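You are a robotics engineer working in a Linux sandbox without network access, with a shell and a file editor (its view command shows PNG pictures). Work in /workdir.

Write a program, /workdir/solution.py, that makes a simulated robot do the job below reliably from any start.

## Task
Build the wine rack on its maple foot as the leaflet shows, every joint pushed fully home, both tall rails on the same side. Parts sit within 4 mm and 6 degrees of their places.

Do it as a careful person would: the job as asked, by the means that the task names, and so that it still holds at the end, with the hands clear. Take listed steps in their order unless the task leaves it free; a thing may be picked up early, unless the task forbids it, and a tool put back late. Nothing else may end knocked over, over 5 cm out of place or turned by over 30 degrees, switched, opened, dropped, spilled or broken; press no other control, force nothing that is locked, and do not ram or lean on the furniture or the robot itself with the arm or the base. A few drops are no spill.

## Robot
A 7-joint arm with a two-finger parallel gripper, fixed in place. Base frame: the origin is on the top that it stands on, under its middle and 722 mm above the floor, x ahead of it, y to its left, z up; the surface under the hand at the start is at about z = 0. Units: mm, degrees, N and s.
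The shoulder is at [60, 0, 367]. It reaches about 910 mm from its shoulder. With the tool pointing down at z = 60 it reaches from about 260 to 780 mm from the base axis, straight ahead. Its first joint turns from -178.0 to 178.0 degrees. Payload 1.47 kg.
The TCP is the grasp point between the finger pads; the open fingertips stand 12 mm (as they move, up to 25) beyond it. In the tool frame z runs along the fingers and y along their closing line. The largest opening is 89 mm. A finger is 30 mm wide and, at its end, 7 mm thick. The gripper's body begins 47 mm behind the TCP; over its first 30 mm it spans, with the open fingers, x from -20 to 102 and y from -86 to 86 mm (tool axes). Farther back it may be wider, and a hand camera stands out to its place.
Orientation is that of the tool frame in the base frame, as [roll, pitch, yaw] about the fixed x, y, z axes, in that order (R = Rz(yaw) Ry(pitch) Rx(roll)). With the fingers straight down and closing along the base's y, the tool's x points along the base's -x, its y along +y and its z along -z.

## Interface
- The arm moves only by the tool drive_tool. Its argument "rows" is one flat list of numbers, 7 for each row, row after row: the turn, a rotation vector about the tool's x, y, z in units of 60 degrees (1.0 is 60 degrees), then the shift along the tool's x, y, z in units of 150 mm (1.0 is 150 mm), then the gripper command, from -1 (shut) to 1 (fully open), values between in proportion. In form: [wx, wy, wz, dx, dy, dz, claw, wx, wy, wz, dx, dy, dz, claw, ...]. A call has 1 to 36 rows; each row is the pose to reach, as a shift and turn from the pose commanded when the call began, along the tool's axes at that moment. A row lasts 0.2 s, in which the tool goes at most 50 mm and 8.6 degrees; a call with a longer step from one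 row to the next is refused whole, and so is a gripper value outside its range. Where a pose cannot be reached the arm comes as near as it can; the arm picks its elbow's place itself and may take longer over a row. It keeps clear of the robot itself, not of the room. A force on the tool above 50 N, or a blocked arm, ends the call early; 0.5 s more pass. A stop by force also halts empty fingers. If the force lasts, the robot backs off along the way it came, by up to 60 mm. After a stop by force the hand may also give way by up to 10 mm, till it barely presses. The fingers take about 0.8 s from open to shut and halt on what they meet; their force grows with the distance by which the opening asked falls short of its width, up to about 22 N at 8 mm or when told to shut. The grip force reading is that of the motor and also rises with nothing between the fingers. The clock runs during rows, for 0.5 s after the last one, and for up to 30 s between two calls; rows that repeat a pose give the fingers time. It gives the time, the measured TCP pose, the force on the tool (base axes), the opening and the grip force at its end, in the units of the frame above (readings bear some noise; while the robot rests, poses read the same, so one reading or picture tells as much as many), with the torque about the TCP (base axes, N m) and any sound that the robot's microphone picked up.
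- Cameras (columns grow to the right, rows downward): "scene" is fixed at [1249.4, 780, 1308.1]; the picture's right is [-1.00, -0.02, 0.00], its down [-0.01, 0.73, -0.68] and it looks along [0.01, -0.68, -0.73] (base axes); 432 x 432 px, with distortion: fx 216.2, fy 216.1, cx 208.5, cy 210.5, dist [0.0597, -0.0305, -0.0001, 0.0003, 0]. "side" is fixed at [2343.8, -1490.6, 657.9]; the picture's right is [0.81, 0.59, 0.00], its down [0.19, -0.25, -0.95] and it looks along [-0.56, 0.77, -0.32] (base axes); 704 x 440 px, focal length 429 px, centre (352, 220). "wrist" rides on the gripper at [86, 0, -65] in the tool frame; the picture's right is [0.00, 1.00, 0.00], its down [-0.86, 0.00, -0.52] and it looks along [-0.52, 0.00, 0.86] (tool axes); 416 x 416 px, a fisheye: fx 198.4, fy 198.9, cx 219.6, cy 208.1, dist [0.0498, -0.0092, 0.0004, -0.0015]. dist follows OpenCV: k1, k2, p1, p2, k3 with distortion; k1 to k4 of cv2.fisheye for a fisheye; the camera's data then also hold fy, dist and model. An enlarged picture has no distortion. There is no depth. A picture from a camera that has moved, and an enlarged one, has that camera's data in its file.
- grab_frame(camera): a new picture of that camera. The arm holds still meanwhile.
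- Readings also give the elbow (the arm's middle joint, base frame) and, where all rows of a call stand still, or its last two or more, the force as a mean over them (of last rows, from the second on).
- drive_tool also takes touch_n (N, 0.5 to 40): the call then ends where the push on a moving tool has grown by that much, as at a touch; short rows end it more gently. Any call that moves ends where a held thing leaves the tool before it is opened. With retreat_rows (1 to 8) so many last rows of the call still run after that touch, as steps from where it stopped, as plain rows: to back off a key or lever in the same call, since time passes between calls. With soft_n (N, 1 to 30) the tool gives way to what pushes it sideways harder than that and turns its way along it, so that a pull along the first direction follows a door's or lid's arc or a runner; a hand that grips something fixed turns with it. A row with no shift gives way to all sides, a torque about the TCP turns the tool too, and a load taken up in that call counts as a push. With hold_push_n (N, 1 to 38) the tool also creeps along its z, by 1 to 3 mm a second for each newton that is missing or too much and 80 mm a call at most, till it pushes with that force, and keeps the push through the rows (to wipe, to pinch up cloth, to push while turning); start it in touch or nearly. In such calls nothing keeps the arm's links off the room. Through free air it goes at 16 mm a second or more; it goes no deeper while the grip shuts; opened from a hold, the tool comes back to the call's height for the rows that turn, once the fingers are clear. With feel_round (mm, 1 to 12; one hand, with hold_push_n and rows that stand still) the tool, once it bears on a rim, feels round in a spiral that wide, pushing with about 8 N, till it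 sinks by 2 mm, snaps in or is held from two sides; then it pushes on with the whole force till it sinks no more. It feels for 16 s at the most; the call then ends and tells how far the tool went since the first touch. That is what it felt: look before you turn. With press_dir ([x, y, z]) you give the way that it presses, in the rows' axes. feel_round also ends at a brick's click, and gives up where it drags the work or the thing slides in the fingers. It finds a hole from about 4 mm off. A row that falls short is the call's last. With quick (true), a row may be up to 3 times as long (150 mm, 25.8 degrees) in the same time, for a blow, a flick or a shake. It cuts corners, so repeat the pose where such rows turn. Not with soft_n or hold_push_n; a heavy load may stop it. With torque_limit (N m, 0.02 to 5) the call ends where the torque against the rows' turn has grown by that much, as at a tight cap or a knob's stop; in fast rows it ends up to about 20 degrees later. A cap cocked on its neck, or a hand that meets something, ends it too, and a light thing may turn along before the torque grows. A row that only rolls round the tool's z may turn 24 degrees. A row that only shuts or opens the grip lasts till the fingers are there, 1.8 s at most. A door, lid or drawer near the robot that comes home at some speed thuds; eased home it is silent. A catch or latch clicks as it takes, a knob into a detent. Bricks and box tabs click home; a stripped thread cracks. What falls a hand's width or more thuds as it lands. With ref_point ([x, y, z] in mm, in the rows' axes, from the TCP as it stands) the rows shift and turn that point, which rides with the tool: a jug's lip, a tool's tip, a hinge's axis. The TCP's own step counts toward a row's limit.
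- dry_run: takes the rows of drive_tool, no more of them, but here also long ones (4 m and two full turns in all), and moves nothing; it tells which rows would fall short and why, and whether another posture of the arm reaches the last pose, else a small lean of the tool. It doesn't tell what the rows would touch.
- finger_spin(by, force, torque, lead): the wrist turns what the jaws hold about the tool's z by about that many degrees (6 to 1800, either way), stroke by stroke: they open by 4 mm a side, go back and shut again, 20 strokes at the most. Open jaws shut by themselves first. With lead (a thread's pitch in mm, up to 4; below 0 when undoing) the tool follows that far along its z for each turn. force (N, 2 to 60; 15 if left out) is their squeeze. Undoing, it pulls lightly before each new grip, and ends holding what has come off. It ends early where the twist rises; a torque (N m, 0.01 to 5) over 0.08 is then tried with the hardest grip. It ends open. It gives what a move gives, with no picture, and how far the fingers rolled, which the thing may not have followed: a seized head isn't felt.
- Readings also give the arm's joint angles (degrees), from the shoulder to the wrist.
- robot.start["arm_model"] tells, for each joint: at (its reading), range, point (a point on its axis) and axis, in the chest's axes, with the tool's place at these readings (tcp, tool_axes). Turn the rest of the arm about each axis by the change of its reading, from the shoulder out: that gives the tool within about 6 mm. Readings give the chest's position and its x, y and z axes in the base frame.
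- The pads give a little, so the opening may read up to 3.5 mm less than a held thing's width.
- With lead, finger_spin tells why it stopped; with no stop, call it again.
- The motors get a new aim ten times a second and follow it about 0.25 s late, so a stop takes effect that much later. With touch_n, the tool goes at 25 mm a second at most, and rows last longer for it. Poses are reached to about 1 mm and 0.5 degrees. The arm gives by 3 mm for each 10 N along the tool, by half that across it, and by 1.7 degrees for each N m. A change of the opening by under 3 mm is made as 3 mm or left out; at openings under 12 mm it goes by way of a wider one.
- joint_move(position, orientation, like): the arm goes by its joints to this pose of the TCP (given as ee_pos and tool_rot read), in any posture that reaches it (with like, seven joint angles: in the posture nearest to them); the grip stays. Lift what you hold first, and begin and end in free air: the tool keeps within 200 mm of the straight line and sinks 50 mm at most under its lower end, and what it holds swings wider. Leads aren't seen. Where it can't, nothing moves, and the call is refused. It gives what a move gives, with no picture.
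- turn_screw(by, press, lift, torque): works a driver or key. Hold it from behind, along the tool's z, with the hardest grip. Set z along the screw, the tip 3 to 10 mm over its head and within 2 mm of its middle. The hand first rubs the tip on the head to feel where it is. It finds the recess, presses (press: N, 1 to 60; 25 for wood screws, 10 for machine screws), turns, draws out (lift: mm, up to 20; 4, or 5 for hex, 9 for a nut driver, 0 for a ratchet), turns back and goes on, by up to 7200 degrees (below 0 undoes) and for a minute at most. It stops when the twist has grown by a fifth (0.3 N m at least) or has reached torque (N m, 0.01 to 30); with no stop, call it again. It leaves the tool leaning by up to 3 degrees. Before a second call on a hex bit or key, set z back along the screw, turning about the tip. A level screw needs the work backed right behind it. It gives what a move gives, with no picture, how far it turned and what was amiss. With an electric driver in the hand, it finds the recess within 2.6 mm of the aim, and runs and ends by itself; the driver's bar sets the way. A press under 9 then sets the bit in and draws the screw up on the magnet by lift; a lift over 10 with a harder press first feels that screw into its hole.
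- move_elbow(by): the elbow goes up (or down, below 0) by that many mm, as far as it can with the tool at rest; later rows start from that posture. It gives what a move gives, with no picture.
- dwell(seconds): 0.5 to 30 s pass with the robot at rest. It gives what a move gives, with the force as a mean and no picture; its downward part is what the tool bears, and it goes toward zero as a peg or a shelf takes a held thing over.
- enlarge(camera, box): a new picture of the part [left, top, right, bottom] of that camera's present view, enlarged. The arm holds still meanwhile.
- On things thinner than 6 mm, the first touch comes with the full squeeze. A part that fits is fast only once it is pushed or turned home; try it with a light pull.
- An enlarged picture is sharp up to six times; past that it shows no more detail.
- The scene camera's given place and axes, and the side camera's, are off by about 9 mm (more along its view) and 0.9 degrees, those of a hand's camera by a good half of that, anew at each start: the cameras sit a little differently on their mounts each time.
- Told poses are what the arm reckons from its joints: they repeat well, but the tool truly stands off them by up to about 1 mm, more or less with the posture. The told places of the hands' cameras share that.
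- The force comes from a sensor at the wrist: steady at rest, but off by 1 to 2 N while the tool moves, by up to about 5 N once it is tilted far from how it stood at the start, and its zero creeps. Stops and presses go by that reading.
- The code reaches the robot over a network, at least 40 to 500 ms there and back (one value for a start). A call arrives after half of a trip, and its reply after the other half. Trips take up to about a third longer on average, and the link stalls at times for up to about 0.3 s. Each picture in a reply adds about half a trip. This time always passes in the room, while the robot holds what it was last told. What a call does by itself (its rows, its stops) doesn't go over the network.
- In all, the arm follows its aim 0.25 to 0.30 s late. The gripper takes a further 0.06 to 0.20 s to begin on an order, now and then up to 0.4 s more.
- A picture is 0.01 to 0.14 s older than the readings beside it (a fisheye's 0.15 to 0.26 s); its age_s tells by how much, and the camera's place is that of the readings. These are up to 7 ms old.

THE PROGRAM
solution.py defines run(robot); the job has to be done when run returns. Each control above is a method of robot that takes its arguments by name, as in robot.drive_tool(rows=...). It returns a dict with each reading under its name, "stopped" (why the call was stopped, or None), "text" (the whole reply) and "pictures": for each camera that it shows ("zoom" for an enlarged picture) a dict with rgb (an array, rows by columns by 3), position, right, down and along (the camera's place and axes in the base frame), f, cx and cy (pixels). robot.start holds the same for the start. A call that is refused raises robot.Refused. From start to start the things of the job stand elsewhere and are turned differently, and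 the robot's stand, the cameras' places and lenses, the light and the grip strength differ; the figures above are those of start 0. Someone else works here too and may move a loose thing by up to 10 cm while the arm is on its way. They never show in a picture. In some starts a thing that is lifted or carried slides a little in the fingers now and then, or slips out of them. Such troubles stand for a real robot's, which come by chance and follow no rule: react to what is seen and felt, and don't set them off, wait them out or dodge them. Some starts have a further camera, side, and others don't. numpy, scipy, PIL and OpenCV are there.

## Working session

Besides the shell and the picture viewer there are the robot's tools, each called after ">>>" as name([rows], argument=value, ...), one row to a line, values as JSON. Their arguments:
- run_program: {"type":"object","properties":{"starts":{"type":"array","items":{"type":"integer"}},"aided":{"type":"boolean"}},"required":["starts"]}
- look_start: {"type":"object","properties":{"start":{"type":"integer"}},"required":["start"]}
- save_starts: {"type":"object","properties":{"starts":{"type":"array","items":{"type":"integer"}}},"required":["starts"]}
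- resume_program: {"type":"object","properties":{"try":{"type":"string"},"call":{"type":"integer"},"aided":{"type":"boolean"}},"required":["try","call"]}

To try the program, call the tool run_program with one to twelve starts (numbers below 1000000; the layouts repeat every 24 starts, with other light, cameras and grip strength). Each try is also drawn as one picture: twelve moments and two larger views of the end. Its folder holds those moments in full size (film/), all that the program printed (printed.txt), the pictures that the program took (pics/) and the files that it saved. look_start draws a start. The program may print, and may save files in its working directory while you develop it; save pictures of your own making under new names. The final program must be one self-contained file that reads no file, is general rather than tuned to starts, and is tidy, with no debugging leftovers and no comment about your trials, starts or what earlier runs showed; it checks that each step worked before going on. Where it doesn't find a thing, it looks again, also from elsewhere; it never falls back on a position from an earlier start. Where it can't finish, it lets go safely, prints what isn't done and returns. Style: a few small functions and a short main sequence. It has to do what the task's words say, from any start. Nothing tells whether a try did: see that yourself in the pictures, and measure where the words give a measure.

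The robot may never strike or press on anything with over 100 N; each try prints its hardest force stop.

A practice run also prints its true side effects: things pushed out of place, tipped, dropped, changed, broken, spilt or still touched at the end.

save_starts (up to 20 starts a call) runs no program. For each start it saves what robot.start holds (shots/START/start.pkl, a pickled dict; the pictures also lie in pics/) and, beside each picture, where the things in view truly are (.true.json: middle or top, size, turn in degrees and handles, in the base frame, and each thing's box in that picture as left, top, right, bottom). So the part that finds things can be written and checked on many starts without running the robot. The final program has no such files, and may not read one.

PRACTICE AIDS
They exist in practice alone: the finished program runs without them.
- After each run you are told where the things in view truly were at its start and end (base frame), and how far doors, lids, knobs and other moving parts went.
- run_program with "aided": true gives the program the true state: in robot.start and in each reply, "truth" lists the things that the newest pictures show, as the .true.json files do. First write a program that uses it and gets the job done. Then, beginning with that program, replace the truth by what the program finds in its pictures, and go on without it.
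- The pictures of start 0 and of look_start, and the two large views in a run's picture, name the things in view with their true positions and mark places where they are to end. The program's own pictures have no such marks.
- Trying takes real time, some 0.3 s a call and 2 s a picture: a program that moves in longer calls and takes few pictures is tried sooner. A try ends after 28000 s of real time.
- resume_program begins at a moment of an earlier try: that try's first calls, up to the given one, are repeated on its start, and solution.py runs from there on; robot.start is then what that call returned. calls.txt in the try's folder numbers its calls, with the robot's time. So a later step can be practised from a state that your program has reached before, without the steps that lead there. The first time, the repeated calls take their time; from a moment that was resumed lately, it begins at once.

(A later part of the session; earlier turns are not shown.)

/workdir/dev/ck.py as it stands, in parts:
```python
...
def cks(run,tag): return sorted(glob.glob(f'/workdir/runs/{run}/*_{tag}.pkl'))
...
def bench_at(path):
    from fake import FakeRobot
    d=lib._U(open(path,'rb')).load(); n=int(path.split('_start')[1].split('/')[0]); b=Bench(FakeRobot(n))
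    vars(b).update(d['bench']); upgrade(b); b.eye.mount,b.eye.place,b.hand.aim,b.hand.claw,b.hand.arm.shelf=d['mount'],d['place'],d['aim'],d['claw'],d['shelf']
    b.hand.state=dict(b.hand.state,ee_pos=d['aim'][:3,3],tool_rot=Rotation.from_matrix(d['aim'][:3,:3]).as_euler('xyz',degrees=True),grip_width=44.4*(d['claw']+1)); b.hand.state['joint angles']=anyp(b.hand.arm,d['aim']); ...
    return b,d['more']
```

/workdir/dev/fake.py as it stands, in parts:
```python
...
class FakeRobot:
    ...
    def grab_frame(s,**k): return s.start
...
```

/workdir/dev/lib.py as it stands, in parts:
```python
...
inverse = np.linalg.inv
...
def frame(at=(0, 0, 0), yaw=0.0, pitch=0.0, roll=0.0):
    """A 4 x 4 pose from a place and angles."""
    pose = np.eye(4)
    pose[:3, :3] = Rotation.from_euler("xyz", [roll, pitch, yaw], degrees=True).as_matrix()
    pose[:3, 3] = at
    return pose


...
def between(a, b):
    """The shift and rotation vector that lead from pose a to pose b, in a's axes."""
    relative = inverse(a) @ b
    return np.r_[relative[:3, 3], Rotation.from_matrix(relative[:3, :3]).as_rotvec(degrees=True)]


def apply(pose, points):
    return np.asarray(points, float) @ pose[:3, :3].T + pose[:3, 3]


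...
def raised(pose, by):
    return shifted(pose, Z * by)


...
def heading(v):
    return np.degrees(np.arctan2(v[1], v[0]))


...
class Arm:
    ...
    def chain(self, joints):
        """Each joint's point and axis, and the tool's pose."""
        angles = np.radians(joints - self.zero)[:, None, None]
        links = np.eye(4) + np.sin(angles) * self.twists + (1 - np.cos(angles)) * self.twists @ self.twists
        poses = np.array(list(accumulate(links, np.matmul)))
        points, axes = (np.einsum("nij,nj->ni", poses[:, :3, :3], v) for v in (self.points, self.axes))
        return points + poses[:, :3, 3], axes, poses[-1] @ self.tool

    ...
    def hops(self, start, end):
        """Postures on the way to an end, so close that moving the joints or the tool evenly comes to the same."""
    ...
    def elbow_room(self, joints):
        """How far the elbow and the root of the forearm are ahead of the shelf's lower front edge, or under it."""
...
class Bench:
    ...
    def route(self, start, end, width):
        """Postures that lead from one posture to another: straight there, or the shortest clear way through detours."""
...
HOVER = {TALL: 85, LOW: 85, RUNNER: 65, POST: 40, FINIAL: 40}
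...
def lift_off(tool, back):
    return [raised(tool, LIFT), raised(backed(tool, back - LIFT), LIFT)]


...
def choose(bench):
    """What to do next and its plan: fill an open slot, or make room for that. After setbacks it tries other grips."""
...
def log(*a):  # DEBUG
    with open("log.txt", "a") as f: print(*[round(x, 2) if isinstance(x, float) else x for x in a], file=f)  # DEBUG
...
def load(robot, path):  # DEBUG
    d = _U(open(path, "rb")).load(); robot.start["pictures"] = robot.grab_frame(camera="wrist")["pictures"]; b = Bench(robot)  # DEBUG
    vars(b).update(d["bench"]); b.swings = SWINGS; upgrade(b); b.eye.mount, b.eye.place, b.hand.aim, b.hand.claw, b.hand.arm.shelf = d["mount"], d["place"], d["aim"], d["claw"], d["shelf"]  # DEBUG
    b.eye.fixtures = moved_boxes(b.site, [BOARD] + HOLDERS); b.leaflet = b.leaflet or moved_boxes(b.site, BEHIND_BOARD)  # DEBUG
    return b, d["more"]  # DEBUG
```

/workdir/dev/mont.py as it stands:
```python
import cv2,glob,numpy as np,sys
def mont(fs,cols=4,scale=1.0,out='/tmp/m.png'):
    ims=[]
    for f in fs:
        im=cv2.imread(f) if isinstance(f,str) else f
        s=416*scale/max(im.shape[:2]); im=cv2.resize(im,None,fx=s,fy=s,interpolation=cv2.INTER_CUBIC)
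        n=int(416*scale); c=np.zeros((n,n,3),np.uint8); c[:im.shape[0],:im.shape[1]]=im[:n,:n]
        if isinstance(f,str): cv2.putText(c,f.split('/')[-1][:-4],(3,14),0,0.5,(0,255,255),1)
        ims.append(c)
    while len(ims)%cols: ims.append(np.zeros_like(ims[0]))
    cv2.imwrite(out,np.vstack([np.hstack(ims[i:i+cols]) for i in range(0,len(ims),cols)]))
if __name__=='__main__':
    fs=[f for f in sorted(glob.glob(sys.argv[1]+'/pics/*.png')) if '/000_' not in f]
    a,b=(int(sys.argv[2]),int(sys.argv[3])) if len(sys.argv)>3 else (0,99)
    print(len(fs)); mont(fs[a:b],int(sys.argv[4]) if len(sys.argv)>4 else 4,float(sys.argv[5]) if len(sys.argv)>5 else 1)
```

View /tmp/a1.png

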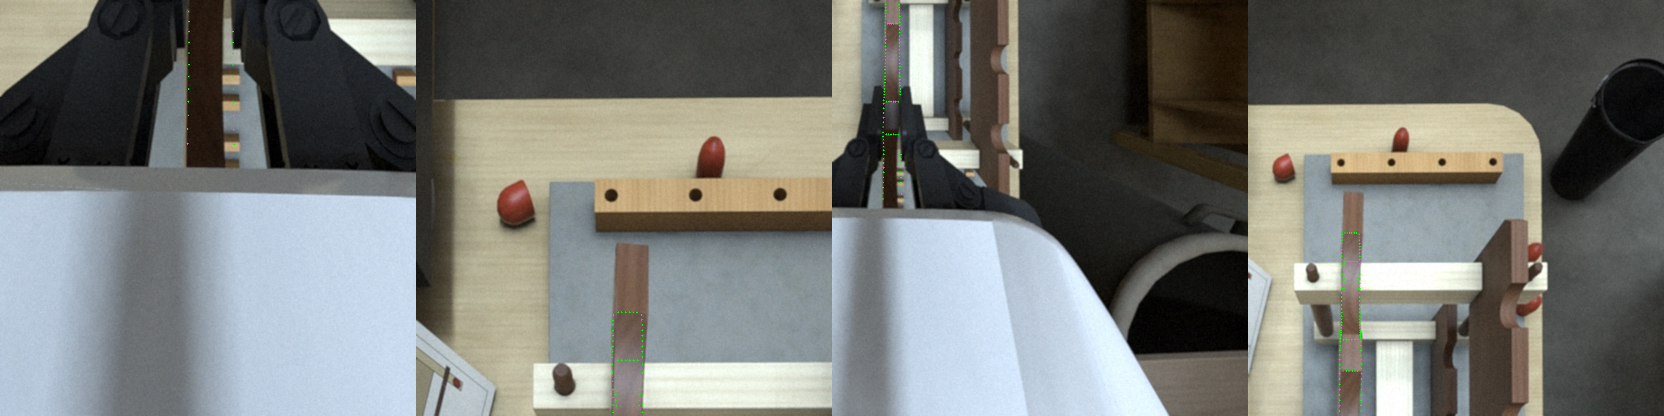

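```bash
cd /workdir/dev; for r in 065_start20 085_start3020 089_start3044; do echo $r; grep "===== low rail\|===== tall rail" -A8 ../runs/$r/log.txt | grep "=====\|gripped\|in hand\|rests" | sed 's/  */ /g' | cut -c1-150 | tail -8; done; grep -n "===== low rail .* 502.6" -A14 ../runs/093_start3068/log.txt | sed 's/  */ /g'; cat p2_shapes.py
```

```text
065_start20
gripped 12.0 21.0 [-0.1 -0.2 -0.3]
in hand [ 0.5 -0.37 0.61 -0. 0.03 0.15] 0.9 [ 0.3 -0.37 0.43 -0. 0.12 0.15] 0.9 12.0
===== tall rail [ 374.22 -696.29 44.88] True [ 0.56 -1.8 -58. 23.36 9.3 177.44] 28 55 0 28 55 0 440.7
gripped 12.0 20.9 [-0.8 4. 1.8]
in hand [-0.83 0.06 -0.1 -0. 0.02 0.09] 0.87 [-0.9 0.06 -0.13 -0. 0.06 0.09] 0.87 12.0
===== low rail [ 374.4 -751.71 34.03] True [-44.81 -5.03 -54.54 -16.07 31.78 -4.61] 32 55 0 32 55 0 491.0
gripped 14.5 20.8 [-1.9 8.5 3.6]
in hand [-0.08 -1.21 0.11 0.02 -0.01 0.06] 0.87 [-0.2 -1.23 1.91 0.03 0.73 0.06] 0.94 12.0
085_start3020
===== tall rail [ 31. -307. 33.] True [ 0.56 -1.8 -58. 23.36 9.3 177.44] 28 55 0 28 55 0 497.3
gripped 12.0 28.3 [-0.1 3.5 1.4]
in hand [ 0.34 0.51 0.34 -0.03 0.08 -0.22] 0.91 [ 0.09 0.51 0.41 -0.02 0.3 -0.2 ] 0.93 12.0
rests -1.33 [ 0.87 -0.47 1.06 -0.08 0.13 0.14] [ 1.1 -0.8 -2.7] stopped in row 2: 
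===== low rail [ 31. -363. 22.] True [-44.81 -5.03 -54.54 -16.07 31.78 -4.61] 32 55 0 32 55 0 557.5
gripped 12.8 27.7 [-2.8 12. 3.8]
in hand [ 0.16 0.17 0.98 0.01 -0.01 -0.15] 0.96 [ 0.08 0.11 1.94 0.01 0.4 -0.13] 0.96 12.0
rests -2.21 [-1.47 0.8 1.53 0.24 0.34 -0.14] [ 1.5 -2.3 -1.7] stopped in row 2: 
089_start3044
===== tall rail [ 30. -307. 34.] True [ 0.56 -1.8 -58. 23.36 9.3 177.44] 28 55 0 28 55 0 499.3
gripped 12.0 19.8 [-0.5 4. 1.5]
in hand [-0.82 0.54 0.48 -0.03 0.03 -0.17] 0.88 [-0.97 0.54 0.52 -0.03 0.11 -0.17] 0.89 12.0
rests -1.21 [ 0.6 -0.5 -0.3] stopped in row 2: 
===== low rail [ 31. -363. 24.] True [-44.81 -5.03 -54.54 -16.07 31.78 -4.61] 32 55 0 32 55 0 560.2
gripped 14.7 19.9 [-2.5 8. 3.4]
in hand [ 0.51 -0.03 0.66 0.04 -0. -0.14] 0.94 [ 0.41 -0.04 1.48 0.05 0.38 -0.13] 0.94 12.0
rests -2.01 [0.2 0.8 0.3] stopped in row 2: 
123:===== low rail [ 31. -362. 24.] True [-44.81 -5.03 -54.54 -16.07 31.78 -4.61] 32 55 0 32 55 0 502.6
124-inspect low rail [-0.18 -0.17 0.1 -0.12 -0.21 -0.01] 0.87
125-gripped 13.9 19.8 [-2.1 8.6 3.7]
126-lifted 11.9 [-0.3 -0.5 -0.8] 25.85 26.0 521.9
127-in hand [ 1.12 0.07 0.22 0.01 -0.01 -0.26] 0.42 [ -2.98 0.32 -13.84 0.02 1.29 -0.64] 0.72 11.9
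128-support runner [ 0.88 -0.15 0.21 -0. -0.01 -0.05] 0.94
129-support runner [ 0.67 -0.12 0.17 0. -0. 0.07] 0.97
130-rests 11.38 [ 0.4 0.7 -1. ] stopped in row 2: 
131-in hand [-0.2 0.53 -0.36 0.01 0.02 0.04] 0.37 [-2.84 0.47 -3.16 -0.01 2.98 0.01] 0.43 11.9
132-TROUBLE 540.5 [-61. -43. 261.] a low rail does not sit in the fingers as it should
133-set down [ 2.24 0.58 -2.47 0.13 -0.09 0.14] [ 0.1 -0.3 -0.2]
134-rack [-3.32 -8.41 -0.13 -0.05 -0.11 2.19] [0.38 0.6 0.25 0.26 0.29 0.27]
135-leaflet [-230. 20. -12. -2.83 -26.9 -11.78] 475.0 192
136-seen finial [186.91 171.2 0.78 0.13 -0.06 0.08] [ 531.4 -218.63 12.78] 0.96
137-seen finial [ 10.01 413.71 -13.86 0.02 0.07 0.08] [354.84 24.14 -1.86] 0.92
# ---------------------------------------------------------------- the parts
# A part's origin is the middle of its underside, x runs along it and z is up.
# An edge is a set of rows: point, tangent, and the normals of the two faces that meet there.

def spaced(a, b, gap=3.0):
    count = max(1, round(length(b - a) / gap))
    return a + np.outer((np.arange(count) + 0.5) / count, b - a)


def edge_rows(points, tangent, face, other):
    return np.stack(np.broadcast_arrays(points, tangent, face, other), 1)


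def moved_edges(pose, edges):
    turned = edges @ pose[:3, :3].T
    turned[:, 0] += pose[:3, 3]
    return turned


def slab_edges(profile, thickness):
    """The edges of a board that is cut to a profile in x and z."""
    corners = np.array([[x, 0, z] for x, z in profile], float)
    runs = unit(np.diff(corners, axis=0))
    faces, half, rows = np.cross(runs, Y), Y * thickness / 2, []
    for i, (run, face) in enumerate(zip(runs, faces)):
        rows += [edge_rows(spaced(corners[i], corners[i + 1]) + side * half, run, face, side * Y) for side in (-1, 1)]
        if i and faces[i - 1] @ run < -0.5:
            rows.append(edge_rows(spaced(corners[i] - 0.8 * half, corners[i] + 0.8 * half, 1.5), Y, faces[i - 1], face))
    return np.concatenate(rows)


def radials(gap):
    angles = np.radians(np.arange(0, 360, gap))
    return np.c_[np.cos(angles), np.sin(angles), 0 * angles]


def rim_edges(centre, radius, face, wall):
    """A level circle between a flat face and a round wall, whose normal is given as outward and upward."""
    out = radials(7.5 if radius > 8 else 15)
    return edge_rows(centre + radius * out, np.cross(Z, out), face, out * wall[0] + Z * wall[1])


def lathe_surface(*profiles):
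    """Points and normals, ring by ring, of a part that is turned to profiles of radius and height."""
    rings = []
    for corners in map(np.array, profiles):
        for a, b in zip(corners, corners[1:]):
            inward, up = unit(b - a)
            rings += [[radius * radials(6) + z * Z, up * radials(6) - inward * Z] for radius, z in spaced(a, b)]
    return np.swapaxes(rings, 0, 1)


def mirrored(corners):
    return [(-x, z) for x, z in corners[::-1]]


def rail_edges(height, half, depth):
    radius = (half ** 2 + depth ** 2) / (2 * depth)
    angles = np.linspace(-1, 1, 13) * np.arcsin(half / radius)
    top = [(x + radius * np.sin(a), height - depth + radius * (1 - np.cos(a)))
           for x, a in product((-84.6, 0, 84.6), angles)]
    end = [(144.7, height), (152.7, height - 8.5), (152.7, 0), (144, 0), (144, 13), (116, 13), (116, 0), (0, 0)]
    return slab_edges(mirrored(end) + top + end, 12)


def bar_edges():
    end = [(53.5, 26), (53.5, 13), (66.5, 13), (66.5, 26), (110, 26), (110, 0), (0, 0)]
    holes = [rim_edges([x, 0, 13 + 13 * up], 5.5, up * Z, (0, up)) for x, up in product((-93, 93), (-1, 1))]
    return np.concatenate([slab_edges(mirrored(end) + end, 24), *holes])


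class Shape:
    """Boxes to keep clear of, and what to see a part by: its hue, its edges and, if it is turned, its round surface."""

    def __init__(self, name, boxes, hue=None, edges=None, surface=None):
        self.name, self.boxes, self.hue, self.edges, self.surface = name, boxes, hue, edges, surface
        self.skin, self.turned = skin(boxes, 8), surface is not None
        self.height, self.radius = self.skin[:, 2].max(), self.skin[:, 1].max()
        self.centre = Z * self.height / 2

    @property
    def top_edges(self):
        return self.edges[self.edges[:, 0, 2] > self.height - 0.2]

    def outline(self, eye, up):
        """Points, tangents and outward directions of the edges and contours that the eye sees, in the part's frame.
        The lower edges of a board are left out, as they lie among its shadows."""
        facing = np.einsum("nij,nj->ni", self.edges[:, 2:], unit(eye - self.edges[:, 0]))
        out = unit(self.edges[:, 2:].sum(1))
        grazing = (facing.min(1) >= 0.02) & (facing.min(1) <= 0.1)
        seen = (facing.max(1) > 0.12) & ~grazing & (self.turned | (out @ up > -0.3))
        rows = [np.stack([self.edges[seen, 0], self.edges[seen, 1], out[seen]])]
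        if self.turned:
            front = np.pad((self.surface[1] * (eye - self.surface[0])).sum(2) > 0, ((1, 1), (0, 0)), "edge")
            within = front[2:] & front[:-2] & (np.roll(front, 1, 1) & np.roll(front, -1, 1))[1:-1]
            points, normals = self.surface[:, front[1:-1] & ~within]
            rows.append([points, unit(np.cross(normals, eye - points)), normals])
        return np.concatenate(rows, 1)


# A hue is the least and the most of green over red and of blue over red, where the board counts as grey.
RED, WALNUT, MAPLE = ((0, 0), (0.63, 0.7)), ((0.5, 0), (0.87, 0.9)), ((0.92, 0.79), (1, 0.93))
RAIL_X, POST_X, BAR_Y, STOREY = 60, 93, 130, 121
TALL = Shape("tall rail", [box((-153, 153), (-6, 6), (0, 66.6))], WALNUT, rail_edges(66.6, 16, 14.6))
LOW = Shape("low rail", [box((-153, 153), (-6, 6), (0, 47))], WALNUT, rail_edges(47, 31.7, 13.7))
RUNNER = Shape("runner", [box((-110, 110), (-12, 12), (0, 26))], MAPLE, bar_edges())
BAR = Shape("bar of the foot", RUNNER.boxes, MAPLE, RUNNER.top_edges)
SPINE = box((-25, 25), (-118, 118), (0, 14))
FOOT = Shape("foot", [box((-110, 110), (y - 12, y + 12), (0, 26)) for y in (-BAR_Y, BAR_Y)] + [SPINE],
             MAPLE, np.concatenate([moved_edges(frame(y * Y), BAR.edges) for y in (-BAR_Y, BAR_Y)]))
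POST = Shape("post", [box((-11.3, 11.3), (-11.3, 11.3), (16, 111)), box((-5, 5), (-5, 5), (0, 150))], WALNUT,
             np.concatenate([rim_edges(16 * Z, 9.9, -Z, (1, 0)), rim_edges(111 * Z, 9.9, Z, (1, 0)),
                             rim_edges(150 * Z, 3.2, Z, (0.83, 0.55))]),
             lathe_surface([(9.8, 16), (11.3, 63.5), (9.8, 111)], [(4.9, 122), (4.9, 146)]))
FINIAL = Shape("finial", [box((-12, 12), (-12, 12), (0, 30))], RED,
               np.concatenate([rim_edges(0 * Z, 12, -Z, (1, 0)), rim_edges(0 * Z, 5.4, -Z, (0, -1))]),
               lathe_surface([(12, 0)] + [(12 * np.cos(a), 14 + 16 * np.sin(a)) for a in np.radians(range(0, 90, 8))]))


class Part:
    def __init__(self, shape, pose):
        self.shape, self.pose, self.fitted = shape, pose, False

    @property
    def boxes(self):
        return moved_boxes(self.pose, self.shape.boxes)

    @property
    def skin(self):
        return apply(self.pose, self.shape.skin)

    @property
    def middle(self):
        return apply(self.pose, self.shape.centre)

    @property
    def upright(self):
        return self.pose[2, 2] > 0.9


def boxes_of(parts):
    return [b for part in parts for b in part.boxes]
```

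```bash
cd /workdir/dev; export OMP_NUM_THREADS=1 OPENBLAS_NUM_THREADS=1; grep "===== [a-z]* rail" ../runs/0{85,87,88,89,90,93}_start*/log.txt | sed 's/  */ /g; s/\[ /[/g' | awk '{split($1,a,"/"); n=a[3]; sub(/.*start/,"",n); print a[3], n%24, $2,$4,$5,$6,$7,$8,$9,$10,$11,$12,$13}' | grep -v "\[-\?0\.[0-9]* " | grep -v "3068" | head -50; python - <<'E'
import glob,re,collections,numpy as np
S=collections.defaultdict(list)
for f in glob.glob('/workdir/runs/0[89][0-9]_start*/log.txt'):
    k=None
    for l in open(f):
        if l.startswith('====='): k=l.split()[1]
        if l.startswith('in hand'):
            v=[float(x) for x in re.findall(r'-?\d+\.?\d*(?:e-?\d+)?',l)]
            if len(v)==15: S[k].append((v[6],v[13],v[9],v[11],f.split('/')[3]))
for k,v in S.items():
    a=np.array([x[:4] for x in v]); best=np.where(a[:,1]>a[:,0]+0.06,a[:,1],a[:,0])
    print(k,len(a),np.percentile(best,[0,1,3,10,50]).round(2))
    print('   ',[(x[4],x[:4]) for x,b in zip(v,best) if b<0.8 or x[1]>x[0]+0.15][:22])
E
```

```text
085_start3003 3 low [31. -363. 22.] True [-45.73 -1.83 -39.52 -5.81 34.97 -1.83]
085_start3004 4 low [30. -362. 22.] True [-44.81 -5.03 -54.54 -16.07 31.78 -4.61]
085_start3010 10 low [30. -363. 23.] True [-44.81 -5.03 -54.54 -16.07 31.78 -4.61]
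085_start3011 11 low [30. -363. 22.] True [-45.73 -1.83 -39.52 -5.81 34.97 -1.83]
085_start3012 12 low [31. -363. 22.] True [-3.73 -1.83 -39.52 -5.81 34.97 -1.83]
085_start3013 13 tall [30. -307. 33.] True [-45.73 0. -59.27 -0. 35. -0.
085_start3016 16 low [30. -362. 23.] True [-44.81 -5.03 -54.54 -16.07 31.78 -4.61]
085_start3017 17 low [32. -362. 22.] True [-44.81 -5.03 -54.54 -16.07 31.78 -4.61]
085_start3020 20 low [31. -363. 22.] True [-44.81 -5.03 -54.54 -16.07 31.78 -4.61]
085_start3021 21 low [31. -362. 22.] True [-44.81 -5.03 -54.54 -16.07 31.78 -4.61]
087_start3006 6 low [31. -363. 22.] True [-45.73 -1.83 -39.52 -5.81 34.97 -1.83]
087_start3013 13 low [44. -376. 23.] True [44.81 5.03 -54.54 -47.9 -24.22 167.05]
087_start3022 22 low [31. -362. 23.] True [-44.81 -5.03 -54.54 -16.07 31.78 -4.61]
087_start3023 23 low [31. -362. 22.] True [-3.73 -1.83 -39.52 -5.81 34.97 -1.83]
087_start3024 0 low [30. -363. 22.] True [-44.81 -5.03 -54.54 -16.07 31.78 -4.61]
087_start3025 1 low [58. -275. 23.] True [-42. 0. -57.5 -0. 0. -180.
087_start3025 1 low [30. -363. 23.] True [-45.73 -1.83 -39.52 -5.81 34.97 -1.83]
087_start3026 2 low [31. -362. 22.] True [-44.81 -5.03 -54.54 -16.07 31.78 -4.61]
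087_start3027 3 low [30. -363. 22.] True [-45.73 -1.83 -39.52 -5.81 34.97 -1.83]
087_start3028 4 low [30. -362. 22.] True [-44.81 -5.03 -54.54 -16.07 31.78 -4.61]
087_start3029 5 low [31. -250. 22.] True [-44.81 0. -61.73 -0. 32. -0.
087_start3029 5 tall [31. -306. 33.] True [-3.73 0. -59.27 0. 35. -0.
087_start3029 5 low [30. -362. 22.] True [-45.73 0. -39.67 0. 35. 0.
087_start3031 7 low [31. -362. 22.] True [-45.73 -1.83 -39.52 -5.81 34.97 -1.83]
087_start3032 8 low [31. -362. 22.] True [-44.81 -5.03 -54.54 -16.07 31.78 -4.61]
088_start3030 6 low [31. -363. 24.] True [-45.73 -1.83 -39.52 -5.81 34.97 -1.83]
088_start3034 10 low [30. -362. 24.] True [-44.81 -5.03 -54.54 -16.07 31.78 -4.61]
088_start3035 11 low [30. -363. 24.] True [-45.73 -1.83 -39.52 -5.81 34.97 -1.83]
088_start3036 12 low [30. -362. 24.] True [-3.73 -1.83 -39.52 -5.81 34.97 -1.83]
088_start3037 13 low [45. -376. 24.] True [44.81 5.03 -54.54 -47.9 -24.22 167.05]
088_start3038 14 low [30. -362. 24.] True [-44.81 -5.03 -54.54 -16.07 31.78 -4.61]
088_start3039 15 low [31. -363. 24.] True [-45.73 -1.83 -39.52 -5.81 34.97 -1.83]
088_start3040 16 low [31. -363. 24.] True [-44.81 -5.03 -54.54 -16.07 31.78 -4.61]
088_start3041 17 low [30. -363. 24.] True [-44.81 -5.03 -54.54 -16.07 31.78 -4.61]
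088_start3042 18 low [31. -363. 24.] True [-44.81 -5.03 -54.54 -16.07 31.78 -4.61]
088_start3043 19 low [30. -363. 24.] True [-3.73 -1.83 -39.52 -5.81 34.97 -1.83]
089_start3038 14 low [30. -362. 24.] True [-44.81 -5.03 -54.54 -16.07 31.78 -4.61]
089_start3044 20 low [31. -363. 24.] True [-44.81 -5.03 -54.54 -16.07 31.78 -4.61]
089_start3045 21 low [30. -363. 24.] True [-44.81 -5.03 -54.54 -16.07 31.78 -4.61]
089_start3046 22 low [29. -362. 24.] True [-44.81 -5.03 -54.54 -16.07 31.78 -4.61]
089_start3047 23 low [31. -363. 24.] True [-3.73 -1.83 -39.52 -5.81 34.97 -1.83]
089_start3048 0 low [31. -363. 24.] True [-44.81 -5.03 -54.54 -16.07 31.78 -4.61]
089_start3049 1 low [59. -275. 24.] True [-42. -0. -57.5 0. 0. -180.
089_start3049 1 low [31. -363. 24.] True [-45.73 -1.83 -39.52 -5.81 34.97 -1.83]
089_start3050 2 low [30. -362. 24.] True [-44.81 -5.03 -54.54 -16.07 31.78 -4.61]
089_start3051 3 low [31. -363. 24.] True [-45.73 -1.83 -39.52 -5.81 34.97 -1.83]
089_start3052 4 low [30. -362. 24.] True [-44.81 -5.03 -54.54 -16.07 31.78 -4.61]
089_start3053 5 low [30. -251. 24.] True [-44.81 0. -61.73 0. 32. 0.
089_start3053 5 low [30. -362. 24.] True [-45.73 0. -39.67 0. 35. 0.
089_start3054 6 low [30. -363. 24.] True [-45.73 -1.83 -39.52 -5.81 34.97 -1.83]
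tall 165 [0.67 0.75 0.8  0.83 0.86]
    [('087_start3006', (0.54, 0.92, -15.8, -0.14)), ('085_start3013', (0.72, 0.92, 0.43, -3.5)), ('080_start3002', (0.78, 0.83, -5.41, 0.22)), ('089_start3038', (0.53, 0.69, -4.01, -7.75)), ('089_start3038', (0.49, 0.67, -10.57, -7.41)), ('090_start3065', (0.79, 0.79, 1.07, 0.3)), ('080_start3014', (0.79, 0.8, 0.03, 0.32)), ('093_start3071', (0.5, 0.87, -18.76, -0.29)), ('093_start3071', (0.73, 0.91, -7.2, 0.22))]
low 180 [0.37 0.76 0.82 0.85 0.91]
    [('087_start3006', (0.55, 0.94, -6.24, 0.05)), ('088_start3035', (0.76, 0.95, -6.8, 4.4)), ('093_start3067', (0.66, 0.96, -9.97, -0.22)), ('093_start3068', (0.42, 0.72, -13.84, 1.29)), ('093_start3068', (0.37, 0.43, -3.16, 2.98)), ('093_start3068', (0.59, 0.87, -5.69, 0.25)), ('093_start3068', (0.5, 0.85, -13.26, -0.11)), ('093_start3068', (0.66, 0.85, -0.47, 2.96)), ('093_start3068', (0.67, 0.88, 0.14, 2.74)), ('093_start3068', (0.65, 0.88, -0.41, 2.98)), ('093_start3068', (0.61, 0.84, -7.4, 0.3)), ('093_start3068', (0.66, 0.85, 0.3, 2.78)), ('093_start3068', (0.62, 0.77, -0.07, 2.49)), ('093_start3068', (0.66, 0.84, -0.56, 3.02)), ('093_start3068', (0.68, 0.87, -0.38, 2.99)), ('093_start3068', (0.63, 0.85, -0.29, 2.85)), ('093_start3068', (0.56, 0.79, -14.95, -1.17)), ('090_start3061', (0.71, 0.92, 1.55, -3.88)), ('093_start3077', (0.75, 0.97, -5.36, 3.29)), ('087_start3022', (0.52, 0.9, -11.57, 0.02)), ('087_start3022', (0.71, 0.88, -3.95, 4.58)), ('093_start3071', (0.62, 0.81, -17.04, -0.2))]
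post 320 [0.73 0.78 0.8  0.83 0.89]
    [('089_start3054', (0.78, 0.82, -11.67, 3.64)), ('093_start3068', (0.78, 0.8, -0.32, -0.09)), ('090_start3055', (0.73, 0.76, -1.2, -0.92)), ('087_start3031', (0.79, 0.83, -0.46, -0.73)), ('088_start3040', (0.77, 0.78, 0.0, -0.16)), ('085_start3012', (0.78, 0.79, 0.08, 0.08)), ('093_start3075', (0.77, 0.8, -0.35, -0.42))]
runner 164 [0.51 0.85 0.87 0.9  0.94]
    [('088_start3038', (0.43, 0.51, 1.49, 1.44)), ('085_start3009', (0.69, 0.96, -6.83, -1.69)), ('087_start3024', (0.69, 0.95, -2.73, 1.22))]
finial 341 [0.74 0.86 0.89 0.91 0.96]
    [('080_start3018', (0.66, 0.95, 0.62, 12.2)), ('080_start3015', (0.55, 0.74, 2.01, -24.96)), ('087_start3031', (0.79, 0.98, -1.19, 0.49))]
None 19 [0.71 0.75 0.84 0.95 0.96]
    [('084_start3015', (0.59, 0.71, 0.31, 23.84))]
```

```bash
cd /workdir/dev; sed -n 405,440p ../runs/093_start3068/calls.txt; head -c 1500 ../runs/093_start3068/printed.txt; cat rs.sh; cat e12.py; cat p5_survey.py
```

```text
405 598.3 s dwell
406 598.4 s grab_frame
407 616.3 s drive_tool
408 618.0 s joint_move
409 619.2 s joint_move
410 620.4 s joint_move
411 621.6 s joint_move
412 623.6 s joint_move
413 624.8 s dwell
414 624.9 s enlarge
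415 625.1 s enlarge
416 626.9 s drive_tool
417 629.5 s drive_tool
418 631.8 s drive_tool
419 633.9 s drive_tool
420 634.8 s drive_tool
421 636.1 s drive_tool
422 638.8 s joint_move
423 640.4 s joint_move
424 641.5 s dwell
425 643.8 s joint_move
426 645.7 s joint_move
427 647.7 s joint_move
428 649.0 s joint_move
429 650.4 s joint_move
430 651.8 s joint_move
431 653.4 s drive_tool
432 655.6 s drive_tool
433 658.3 s drive_tool
434 659.5 s drive_tool
435 660.6 s joint_move
436 661.7 s joint_move
437 662.8 s joint_move
438 663.9 s joint_move
439 664.9 s joint_move
440 666.8 s joint_move
Trying again: a low rail does not sit in the fingers as it should
Trying again: the arm was stopped on its way: the arm was blocked (forearm on something outside); the commanded pose is now the measured one
Trying again: the rack is not where it was
Trying again: the rack is not where it was
Trying again: a low rail has turned in the fingers
Trying again: a low rail is not in the fingers
Trying again: a low rail has turned in the fingers
Trying again: a low rail has turned in the fingers
Trying again: the rack is not where it was
Trying again: the rack is not where it was
Trying again: the rack is not where it was
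Not fitted: 1 x low rail, 4 x finial
#!/bin/bash
# rs.sh RUN TIME [main]: build a solution that goes on from the first 'fit' checkpoint at or after TIME; prints the call number
cd /workdir; f=$(ls runs/$1/*_fit.pkl | awk -F/ -v t=$2 '{split($3,a,"_"); if (a[1]+0>=t) {print; exit}}'); t=$(basename $f | cut -d_ -f1)
dev/mk.sh ${3:-dev/e12.py}; echo "PATH = '/workdir/$f'" >> solution.py
echo $f $(awk -v t=$t '$2<=t+0.06{n=$1} END{print "call",n}' runs/$1/calls.txt)
def run(robot):
    bench, more = load(robot, PATH); bench.setbacks, bench.parked = 0, []
    try:
        build(bench)
        withdraw(bench)
    except Trouble as trouble:
        print("Not done:", trouble, bench.hand.state["time"], bench.hand.state["stopped"])
    print("open:", [slot.shape.name for step in bench.steps for slot in step if not slot.part])
# ---------------------------------------------------------------- finding the loose parts

KIT = {TALL: 2, LOW: 2, RUNNER: 2, POST: 4, FINIAL: 4}
STATIONS = ((30, -280), (30, -100), (100, 100), (100, 280), (-60, 200), (60, 380), (-120, 330))
SEARCHED = box((-290, 260), (-490, 460), (-BOARD_TOP, 1 - BOARD_TOP))
VOXELS = (110, 190, 42)
POST_HOLES = [(x, 368, 2) for x in (-75, -5, 65, 135)]


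def centred(shape, middle, roll=0, pitch=0, yaw=0):
    return frame(middle, yaw, pitch, roll) @ frame(-shape.centre)


def guesses(bench, shape, middle, angles=(0, 0, 0)):
    """Poses about a middle that look much alike in the rough: as they are, and levelled on the ground."""
    roll, pitch, yaw = angles
    if shape is FINIAL:
        turns = [(0, 0, 0), (0, 180, 0)] + [(0, 90, yaw) for yaw in range(0, 360, 30)]
    elif shape is POST:
        turns = [(0, pitch, yaw), (0, pitch + 180, yaw)]
    else:
        turns = [(roll, pitch, yaw) for roll in range(0, 360, 30)]
    grounds = set(bench.floor(skin([around(middle, 8)], 16)))
    for turn in np.array(turns):
        square = np.r_[90 * np.round(turn[:2] / 90), turn[2]]
        level = centred(shape, middle, *square)
        lowest = apply(level, shape.skin)[:, 2].min()
        if np.abs(turn - square).max() < 10:
            yield from (raised(level, ground - lowest) for ground in grounds if lowest - ground < 16)
        if shape is not FINIAL or lowest > max(grounds) + 8:
            yield from (centred(shape, middle - drop * Z, *turn) for drop in (0, 9))


def best_fit(shape, poses, views, others=(), play=1.5):
    """The best of several guesses at a resting part's pose, refined. play is the doubt in the height of a level one."""
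    def slack(pose):
        upward = np.abs(pose[2, :3]) > 0.9995
        doubts = np.r_[np.where(upward, play, 4), np.where(upward, 15 if shape.turned else 2, play / 3)]
        return (doubts if upward.any() else np.array([4, 4, 4, 8, 8, 4])) * [1, 1, 1, 1, 1, not shape.turned]
    for reaches in ((7, 5, 3), (2, 1, 1)):
        fits = sorted((refine(shape, pose, views, slack(pose), reaches, others, shape.centre) for pose in poses),
                      key=lambda fit: -fit.evidence)
        poses = [fit.pose for fit in fits[:5]]
    return fits[0]


def missing(bench, shape):
    return KIT[shape] - sum(part.shape is shape for part in bench.parts)


def admit(bench, sightings, least):
    """Adds the best supported sightings that do not lie inside a known part."""
    for shape, (pose, support, _) in sorted(sightings, key=lambda sighting: -sighting[1].support):
        core = apply(pose, np.outer([-0.5, -0.25, 0, 0.25, 0.5], X * shape.skin[:, 0].max()) + Z * shape.height * 0.7)
        if support > least and missing(bench, shape) and clear(core, bench.others(), 2):
            sunk = bench.floor(pose[:3, 3]) - apply(pose, shape.skin)[:, 2].min()
            bench.parts.append(Part(shape, raised(pose, np.clip(sunk, 0, 2) * (not shape.turned))))
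            log("seen", shape.name, between(bench.site, pose), pose[:3, 3], support)  # DEBUG


def proud_poses(slot):
    """A seat, and poses in which a part stands proud of it; a rail may do so with either end, also beside its notch."""
    poses = [raised(slot.seat, proud) for proud in (0, 6, 12, 20, 30)]
    ends = [[0, 0, 0], [0, 0, 13], [0, 10, 13], [0, -10, 13]] if slot.shape in (TALL, LOW) else []
    for a, b in permutations(np.array(ends), 2):
        _, yaw, climb = np.degrees((b - a) / (2 * BAR_Y))
        poses.append(slot.seat @ frame((a + b) / 2, yaw, -climb))
    return poses


def expected_sightings(bench, views):
    """Fits of boards that stand on their edges, of posts in their holder, and of parts in their seats."""
    area = moved_boxes(bench.site, [SEARCHED])[0]
    places = [(shape, [pose]) for shape in (TALL, LOW, RUNNER) if missing(bench, shape)
              for base in (BOARD_TOP, 0) for pose, _ in by_edges(shape, views, area, base, 5)]
    places += [(POST, [bench.site @ frame(hole)]) for hole in POST_HOLES if missing(bench, POST)]
    places += [(slot.shape, proud_poses(slot)) for slot in bench.open_slots()]
    return [(shape, best_fit(shape, poses, views, bench.others(), 0.5)) for shape, poses in places]


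def colour_ratios(bench, views, grid):
    """Green over red and blue over red at the points of a grid in each view, relative to the board's grey."""
    board = level_grid(moved_boxes(bench.site, [BOARD])[0], BOARD_TOP + 1)[::4, ::4]
    samples = [view.sample(view.project(board))[view.shows(board, bench.others())] for view in views]
    grey = np.median(np.concatenate(samples), 0)
    for view in views:
        colours = (view.sample(view.project(grid.reshape(-1, *grid.shape[-2:]))).reshape(grid.shape) + 1) / grey
        yield colours[..., 1:] / colours[..., :1]


def colour_volume(bench, views, ratios, grid, hue):
    """How well the views agree, from 0 to 1, that something unknown of a hue is at the points of a grid.
    That hue tells nothing where a known thing of the same hue, or the room beyond the table, lies behind."""
    tinted = ((ratios > hue[0]) & (ratios < hue[1])).all(-1)
    likely, volume = tinted.sum(0) > 1, np.zeros(grid.shape[:-1])
    others = STAND + bench.leaflet + bench.others()
    alike = STAND + moved_boxes(bench.site, HOLDERS) + boxes_of(part for part in bench.parts if part.shape.hue is hue)
    points, votes, seen = grid[likely], np.zeros(likely.sum()), 1
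    for view, match in zip(views, tinted[:, likely]):
        eye, shown = view.camera[:3, 3], view.shows(points, others)
        beyond = 5 * points[shown] - 4 * eye
        telling = hidden(eye, beyond, moved_boxes(bench.site, [SEARCHED])) & ~hidden(eye, beyond, alike)
        votes[shown] += np.where(match[shown], telling, -2)
        seen = seen + shown
    volume[likely] = np.maximum(votes / seen, 0)
    return volume


def identify(bench, views):
    """Finds the loose parts anew in the views: first where they were or are expected, then by their colour."""
    known, bench.parts = bench.loose(*KIT), bench.rack
    sightings = [(part.shape, best_fit(part.shape, [part.pose], views, bench.others(), 0.5)) for part in known]
    sightings += expected_sightings(bench, views)
    admit(bench, sightings, 0.75)
    corner = bench.site @ SEARCHED[0] @ frame(-SEARCHED[1])
    grid = apply(corner, VOXEL * np.moveaxis(np.indices(VOXELS), 0, -1))
    ratios = np.array(list(colour_ratios(bench, views, grid)))
    for shape in KIT:
        if count := missing(bench, shape):
            for middle, angles in by_colour(shape, colour_volume(bench, views, ratios, grid, shape.hue), count + 2):
                poses = guesses(bench, shape, apply(corner, middle), angles + Z * heading(corner[:3, 0]))
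                sightings.append((shape, best_fit(shape, poses, views, bench.others())))
                log("  fit", sightings[-1][1].support, between(bench.site, sightings[-1][1].pose))  # DEBUG
            admit(bench, sightings, 0.75)
    admit(bench, sightings, 0.6)


def locate_rack(bench, views):
    """Follows the rack if it has been pushed. All its parts have a say, as a runner looks like a bar of the foot."""
    foot = bench.foot.pose

    def fit(part, at, slack):
        move = at @ inverse(foot)
        others = moved_boxes(move, boxes_of(other for other in bench.rack if other is not part))
        return refine(part.shape, move @ part.pose, views, slack, others=others)
    starts = [foot] + [pose @ frame(yaw=180 * (pose[:3, 0] @ foot[:3, 0] < 0))
                       for pose, _ in by_edges(FOOT, views, around(foot[:3, 3], 110), BOARD_TOP, 5)]
    poses = [fit(bench.foot, pose, [3, 3, 0, 0, 0, 1]).pose for pose in starts]
    supports = [np.mean([fit(part, pose, [1, 1, 0, 0, 0, 0]).support for part in bench.rack]) for pose in poses]
    pose = poses[np.argmax(supports)]
    log("rack", between(foot, pose), np.array(supports))  # DEBUG
    if max(supports) > 0.65 and length(between(foot, pose)) > 2:
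        for part in bench.rack:
            part.pose = pose @ inverse(foot) @ part.pose


def locate_leaflet(bench, views):
    """Finds the leaflet as a leaning sheet that is white along the inside of its border and not along the outside."""
    def border(out):
        corners = np.array([[0, y * (SHEET[0] / 2 + out), SHEET[1] / 2 + z * (SHEET[1] / 2 + out)]
                            for y, z in ((-1, -1), (1, -1), (1, 1), (-1, 1), (-1, -1))])
        return np.concatenate([spaced(a, b, 30) for a, b in zip(corners, corners[1:])])
    borders = [border(out) for out in (-20, -6, 6, 20)]
    signs = np.concatenate([np.full(len(points), sign) for points, sign in zip(borders, (1, 1, -1, -1))])
    poses = [bench.site @ frame([x, y, -BOARD_TOP], yaw, SHEET_LEAN)
             for x, y, yaw in product(range(-280, -130, 10), range(-200, 100, 10), range(-24, 25, 4))]
    grid = np.array([apply(pose, np.concatenate(borders)) for pose in poses])
    grid[..., 2] = np.maximum(grid[..., 2], 1)
    scores = sum((np.sign(ratios[..., 1] - 0.9) * view.shows(grid, STAND)) @ signs
                 for view, ratios in zip(views, colour_ratios(bench, views, grid)))
    log("leaflet", between(bench.site, poses[scores.argmax()]), scores.max(), len(signs))  # DEBUG
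    if scores.max() > 1.2 * len(signs):
        half, height = SHEET[0] / 2 + 10, SHEET[1] + 10
        bench.leaflet = moved_boxes(poses[scores.argmax()], [box((-250, 10), (-half, half), (0, height))])


def survey(bench):
    """Looks over the board from several sides."""
    views = []
    for x, y in STATIONS:
        bench.travel(*bench.viewpoints(apply(bench.site, [x, y, 0])))
        if bench.hand.claw < 1:
            bench.hand.grip(89)
        views.append(bench.eye.wide())
    save(bench, 'survey', views=views)  # DEBUG
    locate_rack(bench, views)
    locate_leaflet(bench, views)
    identify(bench, views)
```

```bash
cd /workdir/dev; export OMP_NUM_THREADS=1 OPENBLAS_NUM_THREADS=1; cat > t61.py <<'E'
from ck import *
f=[f for f in cks(sys.argv[1],'fit') if abs(float(f.split('/')[-1].split('_')[0])-float(sys.argv[2]))<1][0]
b,_=bench_at(f)
action,(part,hold,taking,leaving)=choose(b)
print(action.__name__,part.shape.name,between(frame(roll=180), inverse(part.pose) @ taking.tool),taking[1:4],leaving[1:4])
laden, posture = copy(b), b.hand.arm.posture
laden.held, laden.in_hand = part, inverse(hold.grip)
lifted = posture(lift_off(taking.tool, taking.back)[1], taking.swing)
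hover = posture(raised(leaving.tool, HOVER[part.shape]), leaving.swing)
arm=b.hand.arm
r=[lifted]+laden.route(lifted, hover, hold.width)
print('site',b.site[:3,3],heading(b.site[:3,0]),'shelf',arm.shelf[:3,3])
for a,c in zip(r,r[1:]):
    print('leg')
    for j in [a]+arm.hops(a,c):
        pts,ax,tool=arm.chain(j)
        print(j.round(),'tool',apply(inverse(b.site),tool[:3,3]).round(),'elbow',apply(inverse(b.site),pts[3]).round(),'wrist',apply(inverse(b.site),pts[5]).round(),'room',round(arm.elbow_room(j)))
E
python -W ignore t61.py 093_start3068 598.3
```

```text
assemble low rail [  0.56   0.   -38.55  -0.    15.     0.  ] (28, 55, 0) (28, 55, 0)
site [ 344.24 -389.56   12.  ] -0.08053347494584806 shelf [   9.24 -389.09  700.  ]
leg
[-69.  70.   1.  46.  16.  60. -77.] tool [  23. -277.   93.] elbow [-181.  115.  408.] wrist [ -58. -204.  327.] room 290
[-77.  45.   0.  67.  15.  67. -83.] tool [ -82. -252.  230.] elbow [-230.  152.  527.] wrist [-151. -185.  469.] room 159
[-85.  20.   0.  89.  14.  75. -89.] tool [-181. -164.  336.] elbow [-272.  242.  614.] wrist [-240. -106.  580.] room 70
leg
[-85.  20.   0.  89.  14.  75. -89.] tool [-181. -164.  336.] elbow [-272.  242.  614.] wrist [-240. -106.  580.] room 70
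[ -74.   15.    0.  102.   10.   72. -123.] tool [-107.  -88.  289.] elbow [-250.  267.  624.] wrist [-156.  -60.  541.] room 64
[ -63.   10.    0.  114.    7.   69. -157.] tool [-60.   2. 245.] elbow [-238.  296.  634.] wrist [-91.   6. 501.] room 57
```

View /workdir/runs/093_start3068/film/06_558s.png

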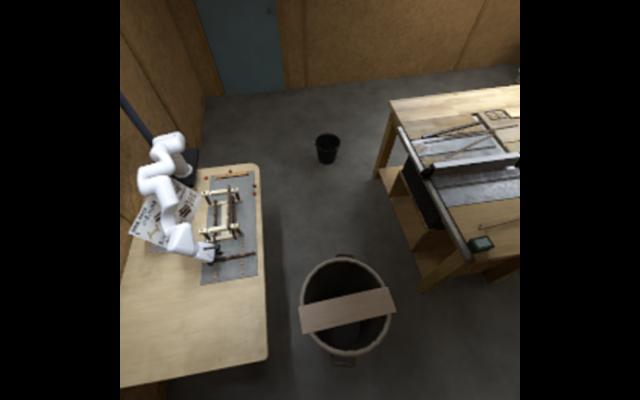

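```bash
cd /workdir; ls runs/093_start3068/pics | head -8; ls shots | tr '\n' ' '; python - <<'E'
import cv2,glob,numpy as np
fs=sorted(glob.glob('/workdir/shots/*/pics/*side.png'))+sorted(glob.glob('/workdir/runs/093_start3068/pics/000_side.png'))
print(len(fs),fs[-3:])
E
```

```text
000_scene.json
000_scene.png
000_side.json
000_side.png
000_wrist.json
000_wrist.png
002_wrist.json
002_wrist.png
0 1 10 1000 1001 11 12 13 14 15 16 17 18 19 2 20 21 22 23 24 25 26 27 28 29 3 30 3057 3081 31 3105 3129 3153 3177 32 3201 3225 3249 3273 33 34 35 36 37 38 39 4 40 41 42 43 44 45 46 47 48 49 5 50 51 52 53 54 55 56 57 58 59 6 60 61 62 63 64 65 66 67 68 69 7 70 71 72 73 74 75 76 77 78 79 8 80 81 82 83 84 85 86 9 100 ['/workdir/shots/86/pics/000_side.png', '/workdir/shots/9/pics/000_side.png', '/workdir/runs/093_start3068/pics/000_side.png']
```

```bash
cd /workdir; python - <<'E'
import cv2,json,numpy as np
ims=[]
for cam in ('side','scene'):
    im=cv2.imread(f'runs/093_start3068/pics/000_{cam}.png'); print(im.shape, json.load(open(f'runs/093_start3068/pics/000_{cam}.json')))
    k=880/im.shape[0]; ims.append(cv2.resize(im,None,fx=k,fy=k,interpolation=cv2.INTER_CUBIC))
cv2.imwrite('/tmp/a.png',np.hstack(ims))
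E
```

```text
(440, 704, 3) {'position': [1071.1, -1934.8, 640.6], 'right': [0.9989, 0.0477, 0.0], 'down': [0.0147, -0.3076, -0.9514], 'along': [-0.0454, 0.9503, -0.3079], 'f': 457.2, 'cx': 352.0, 'cy': 220.0, 'age_s': 0.046}
(432, 432, 3) {'position': [794.5, -1281.0, 1462.8], 'right': [0.9872, -0.1592, 0.0], 'down': [-0.1319, -0.8179, -0.5601], 'along': [0.0892, 0.5529, -0.8284], 'f': 270.2, 'cx': 208.5, 'cy': 210.5, 'fy': 270.1, 'dist': [0.0597, -0.0305, -0.0001, 0.0003, 0], 'model': 'radial', 'age_s': 0.023}
```

View /tmp/a.png

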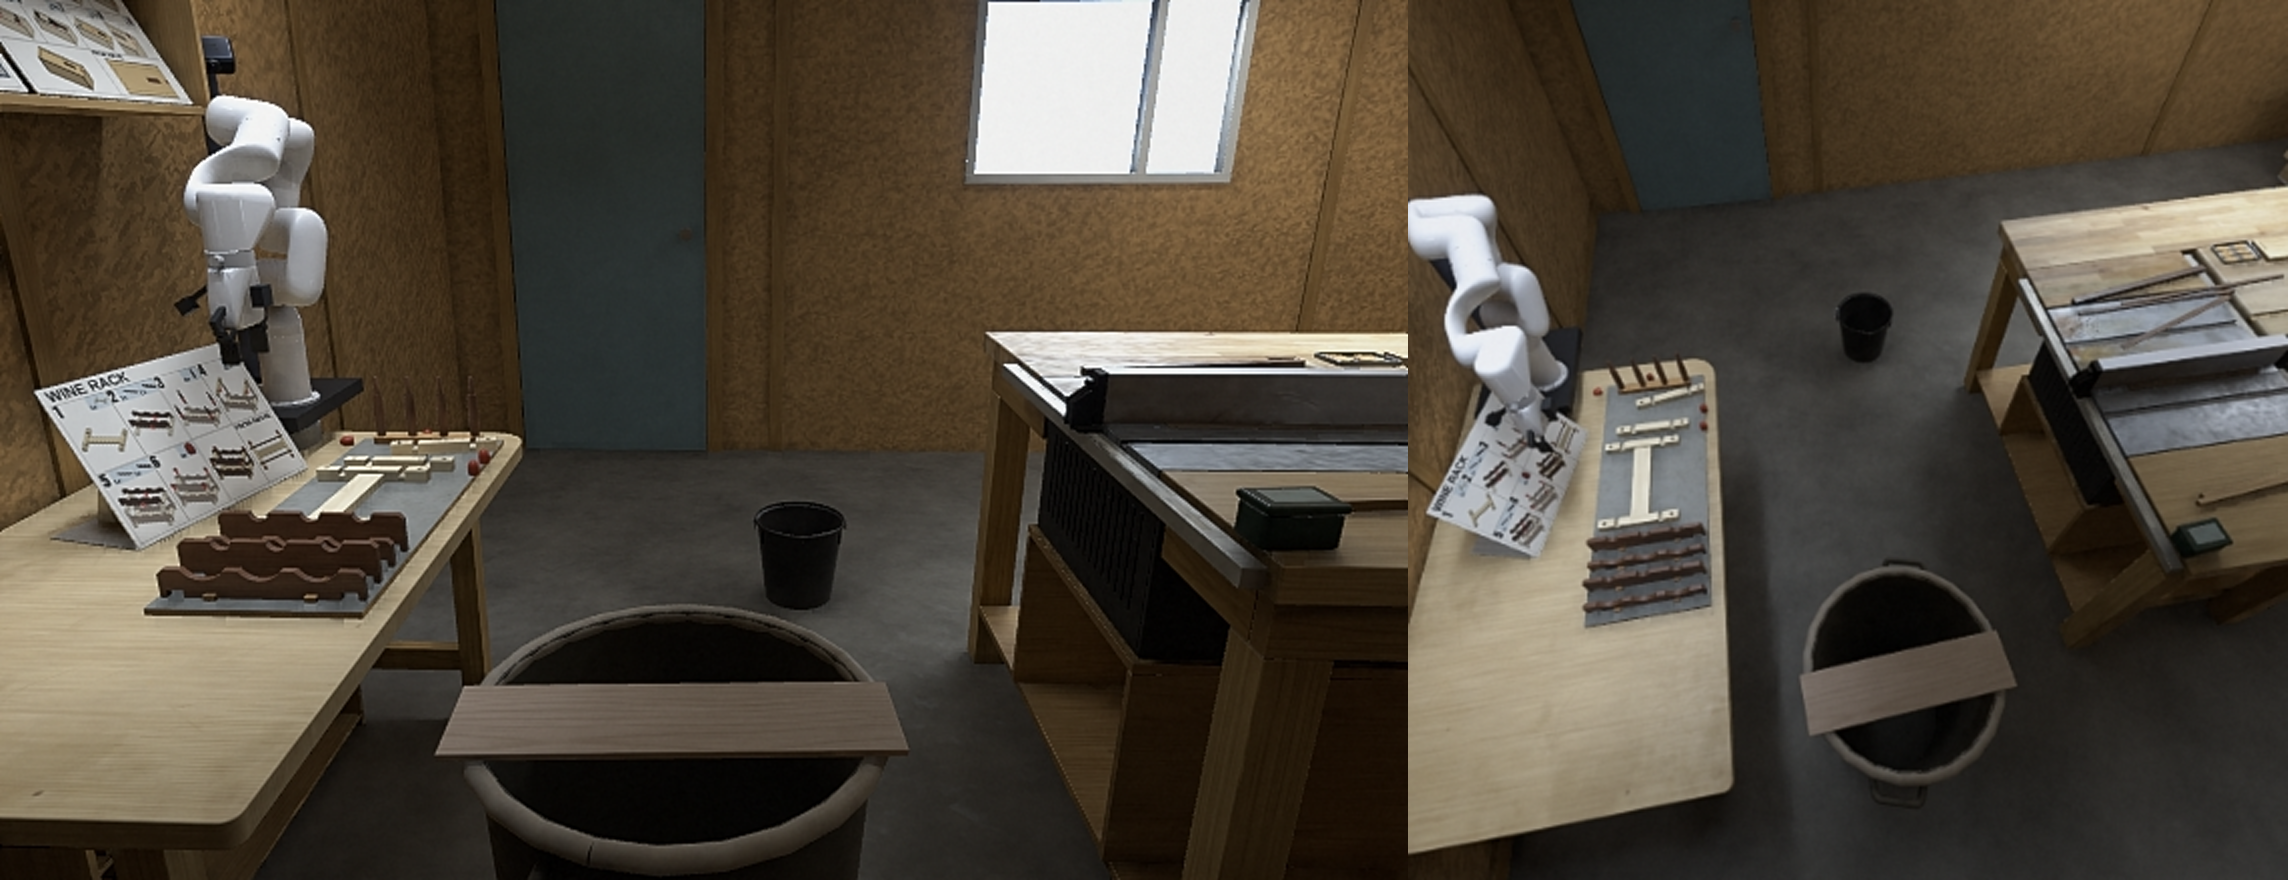

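```bash
cd /workdir; cat > solution.py <<'E'
def run(robot):
    s = robot.start
    print({k: v for k, v in s.items() if k not in ("pictures", "arm_model", "text")})
    print(s["text"][:600])
    robot.grab_frame(camera="side")
    robot.enlarge(camera="side", box=[40, 10, 200, 170])
    robot.grab_frame(camera="scene")
E
grep -l "forearm" runs/*/printed.txt runs/*/log.txt 2>/dev/null | head -20
```

```text
runs/005_start0/printed.txt
runs/014_start0/printed.txt
runs/014_start1/printed.txt
runs/017_start19/printed.txt
runs/093_start3068/printed.txt
runs/061_start13/log.txt
runs/093_start3068/log.txt
```

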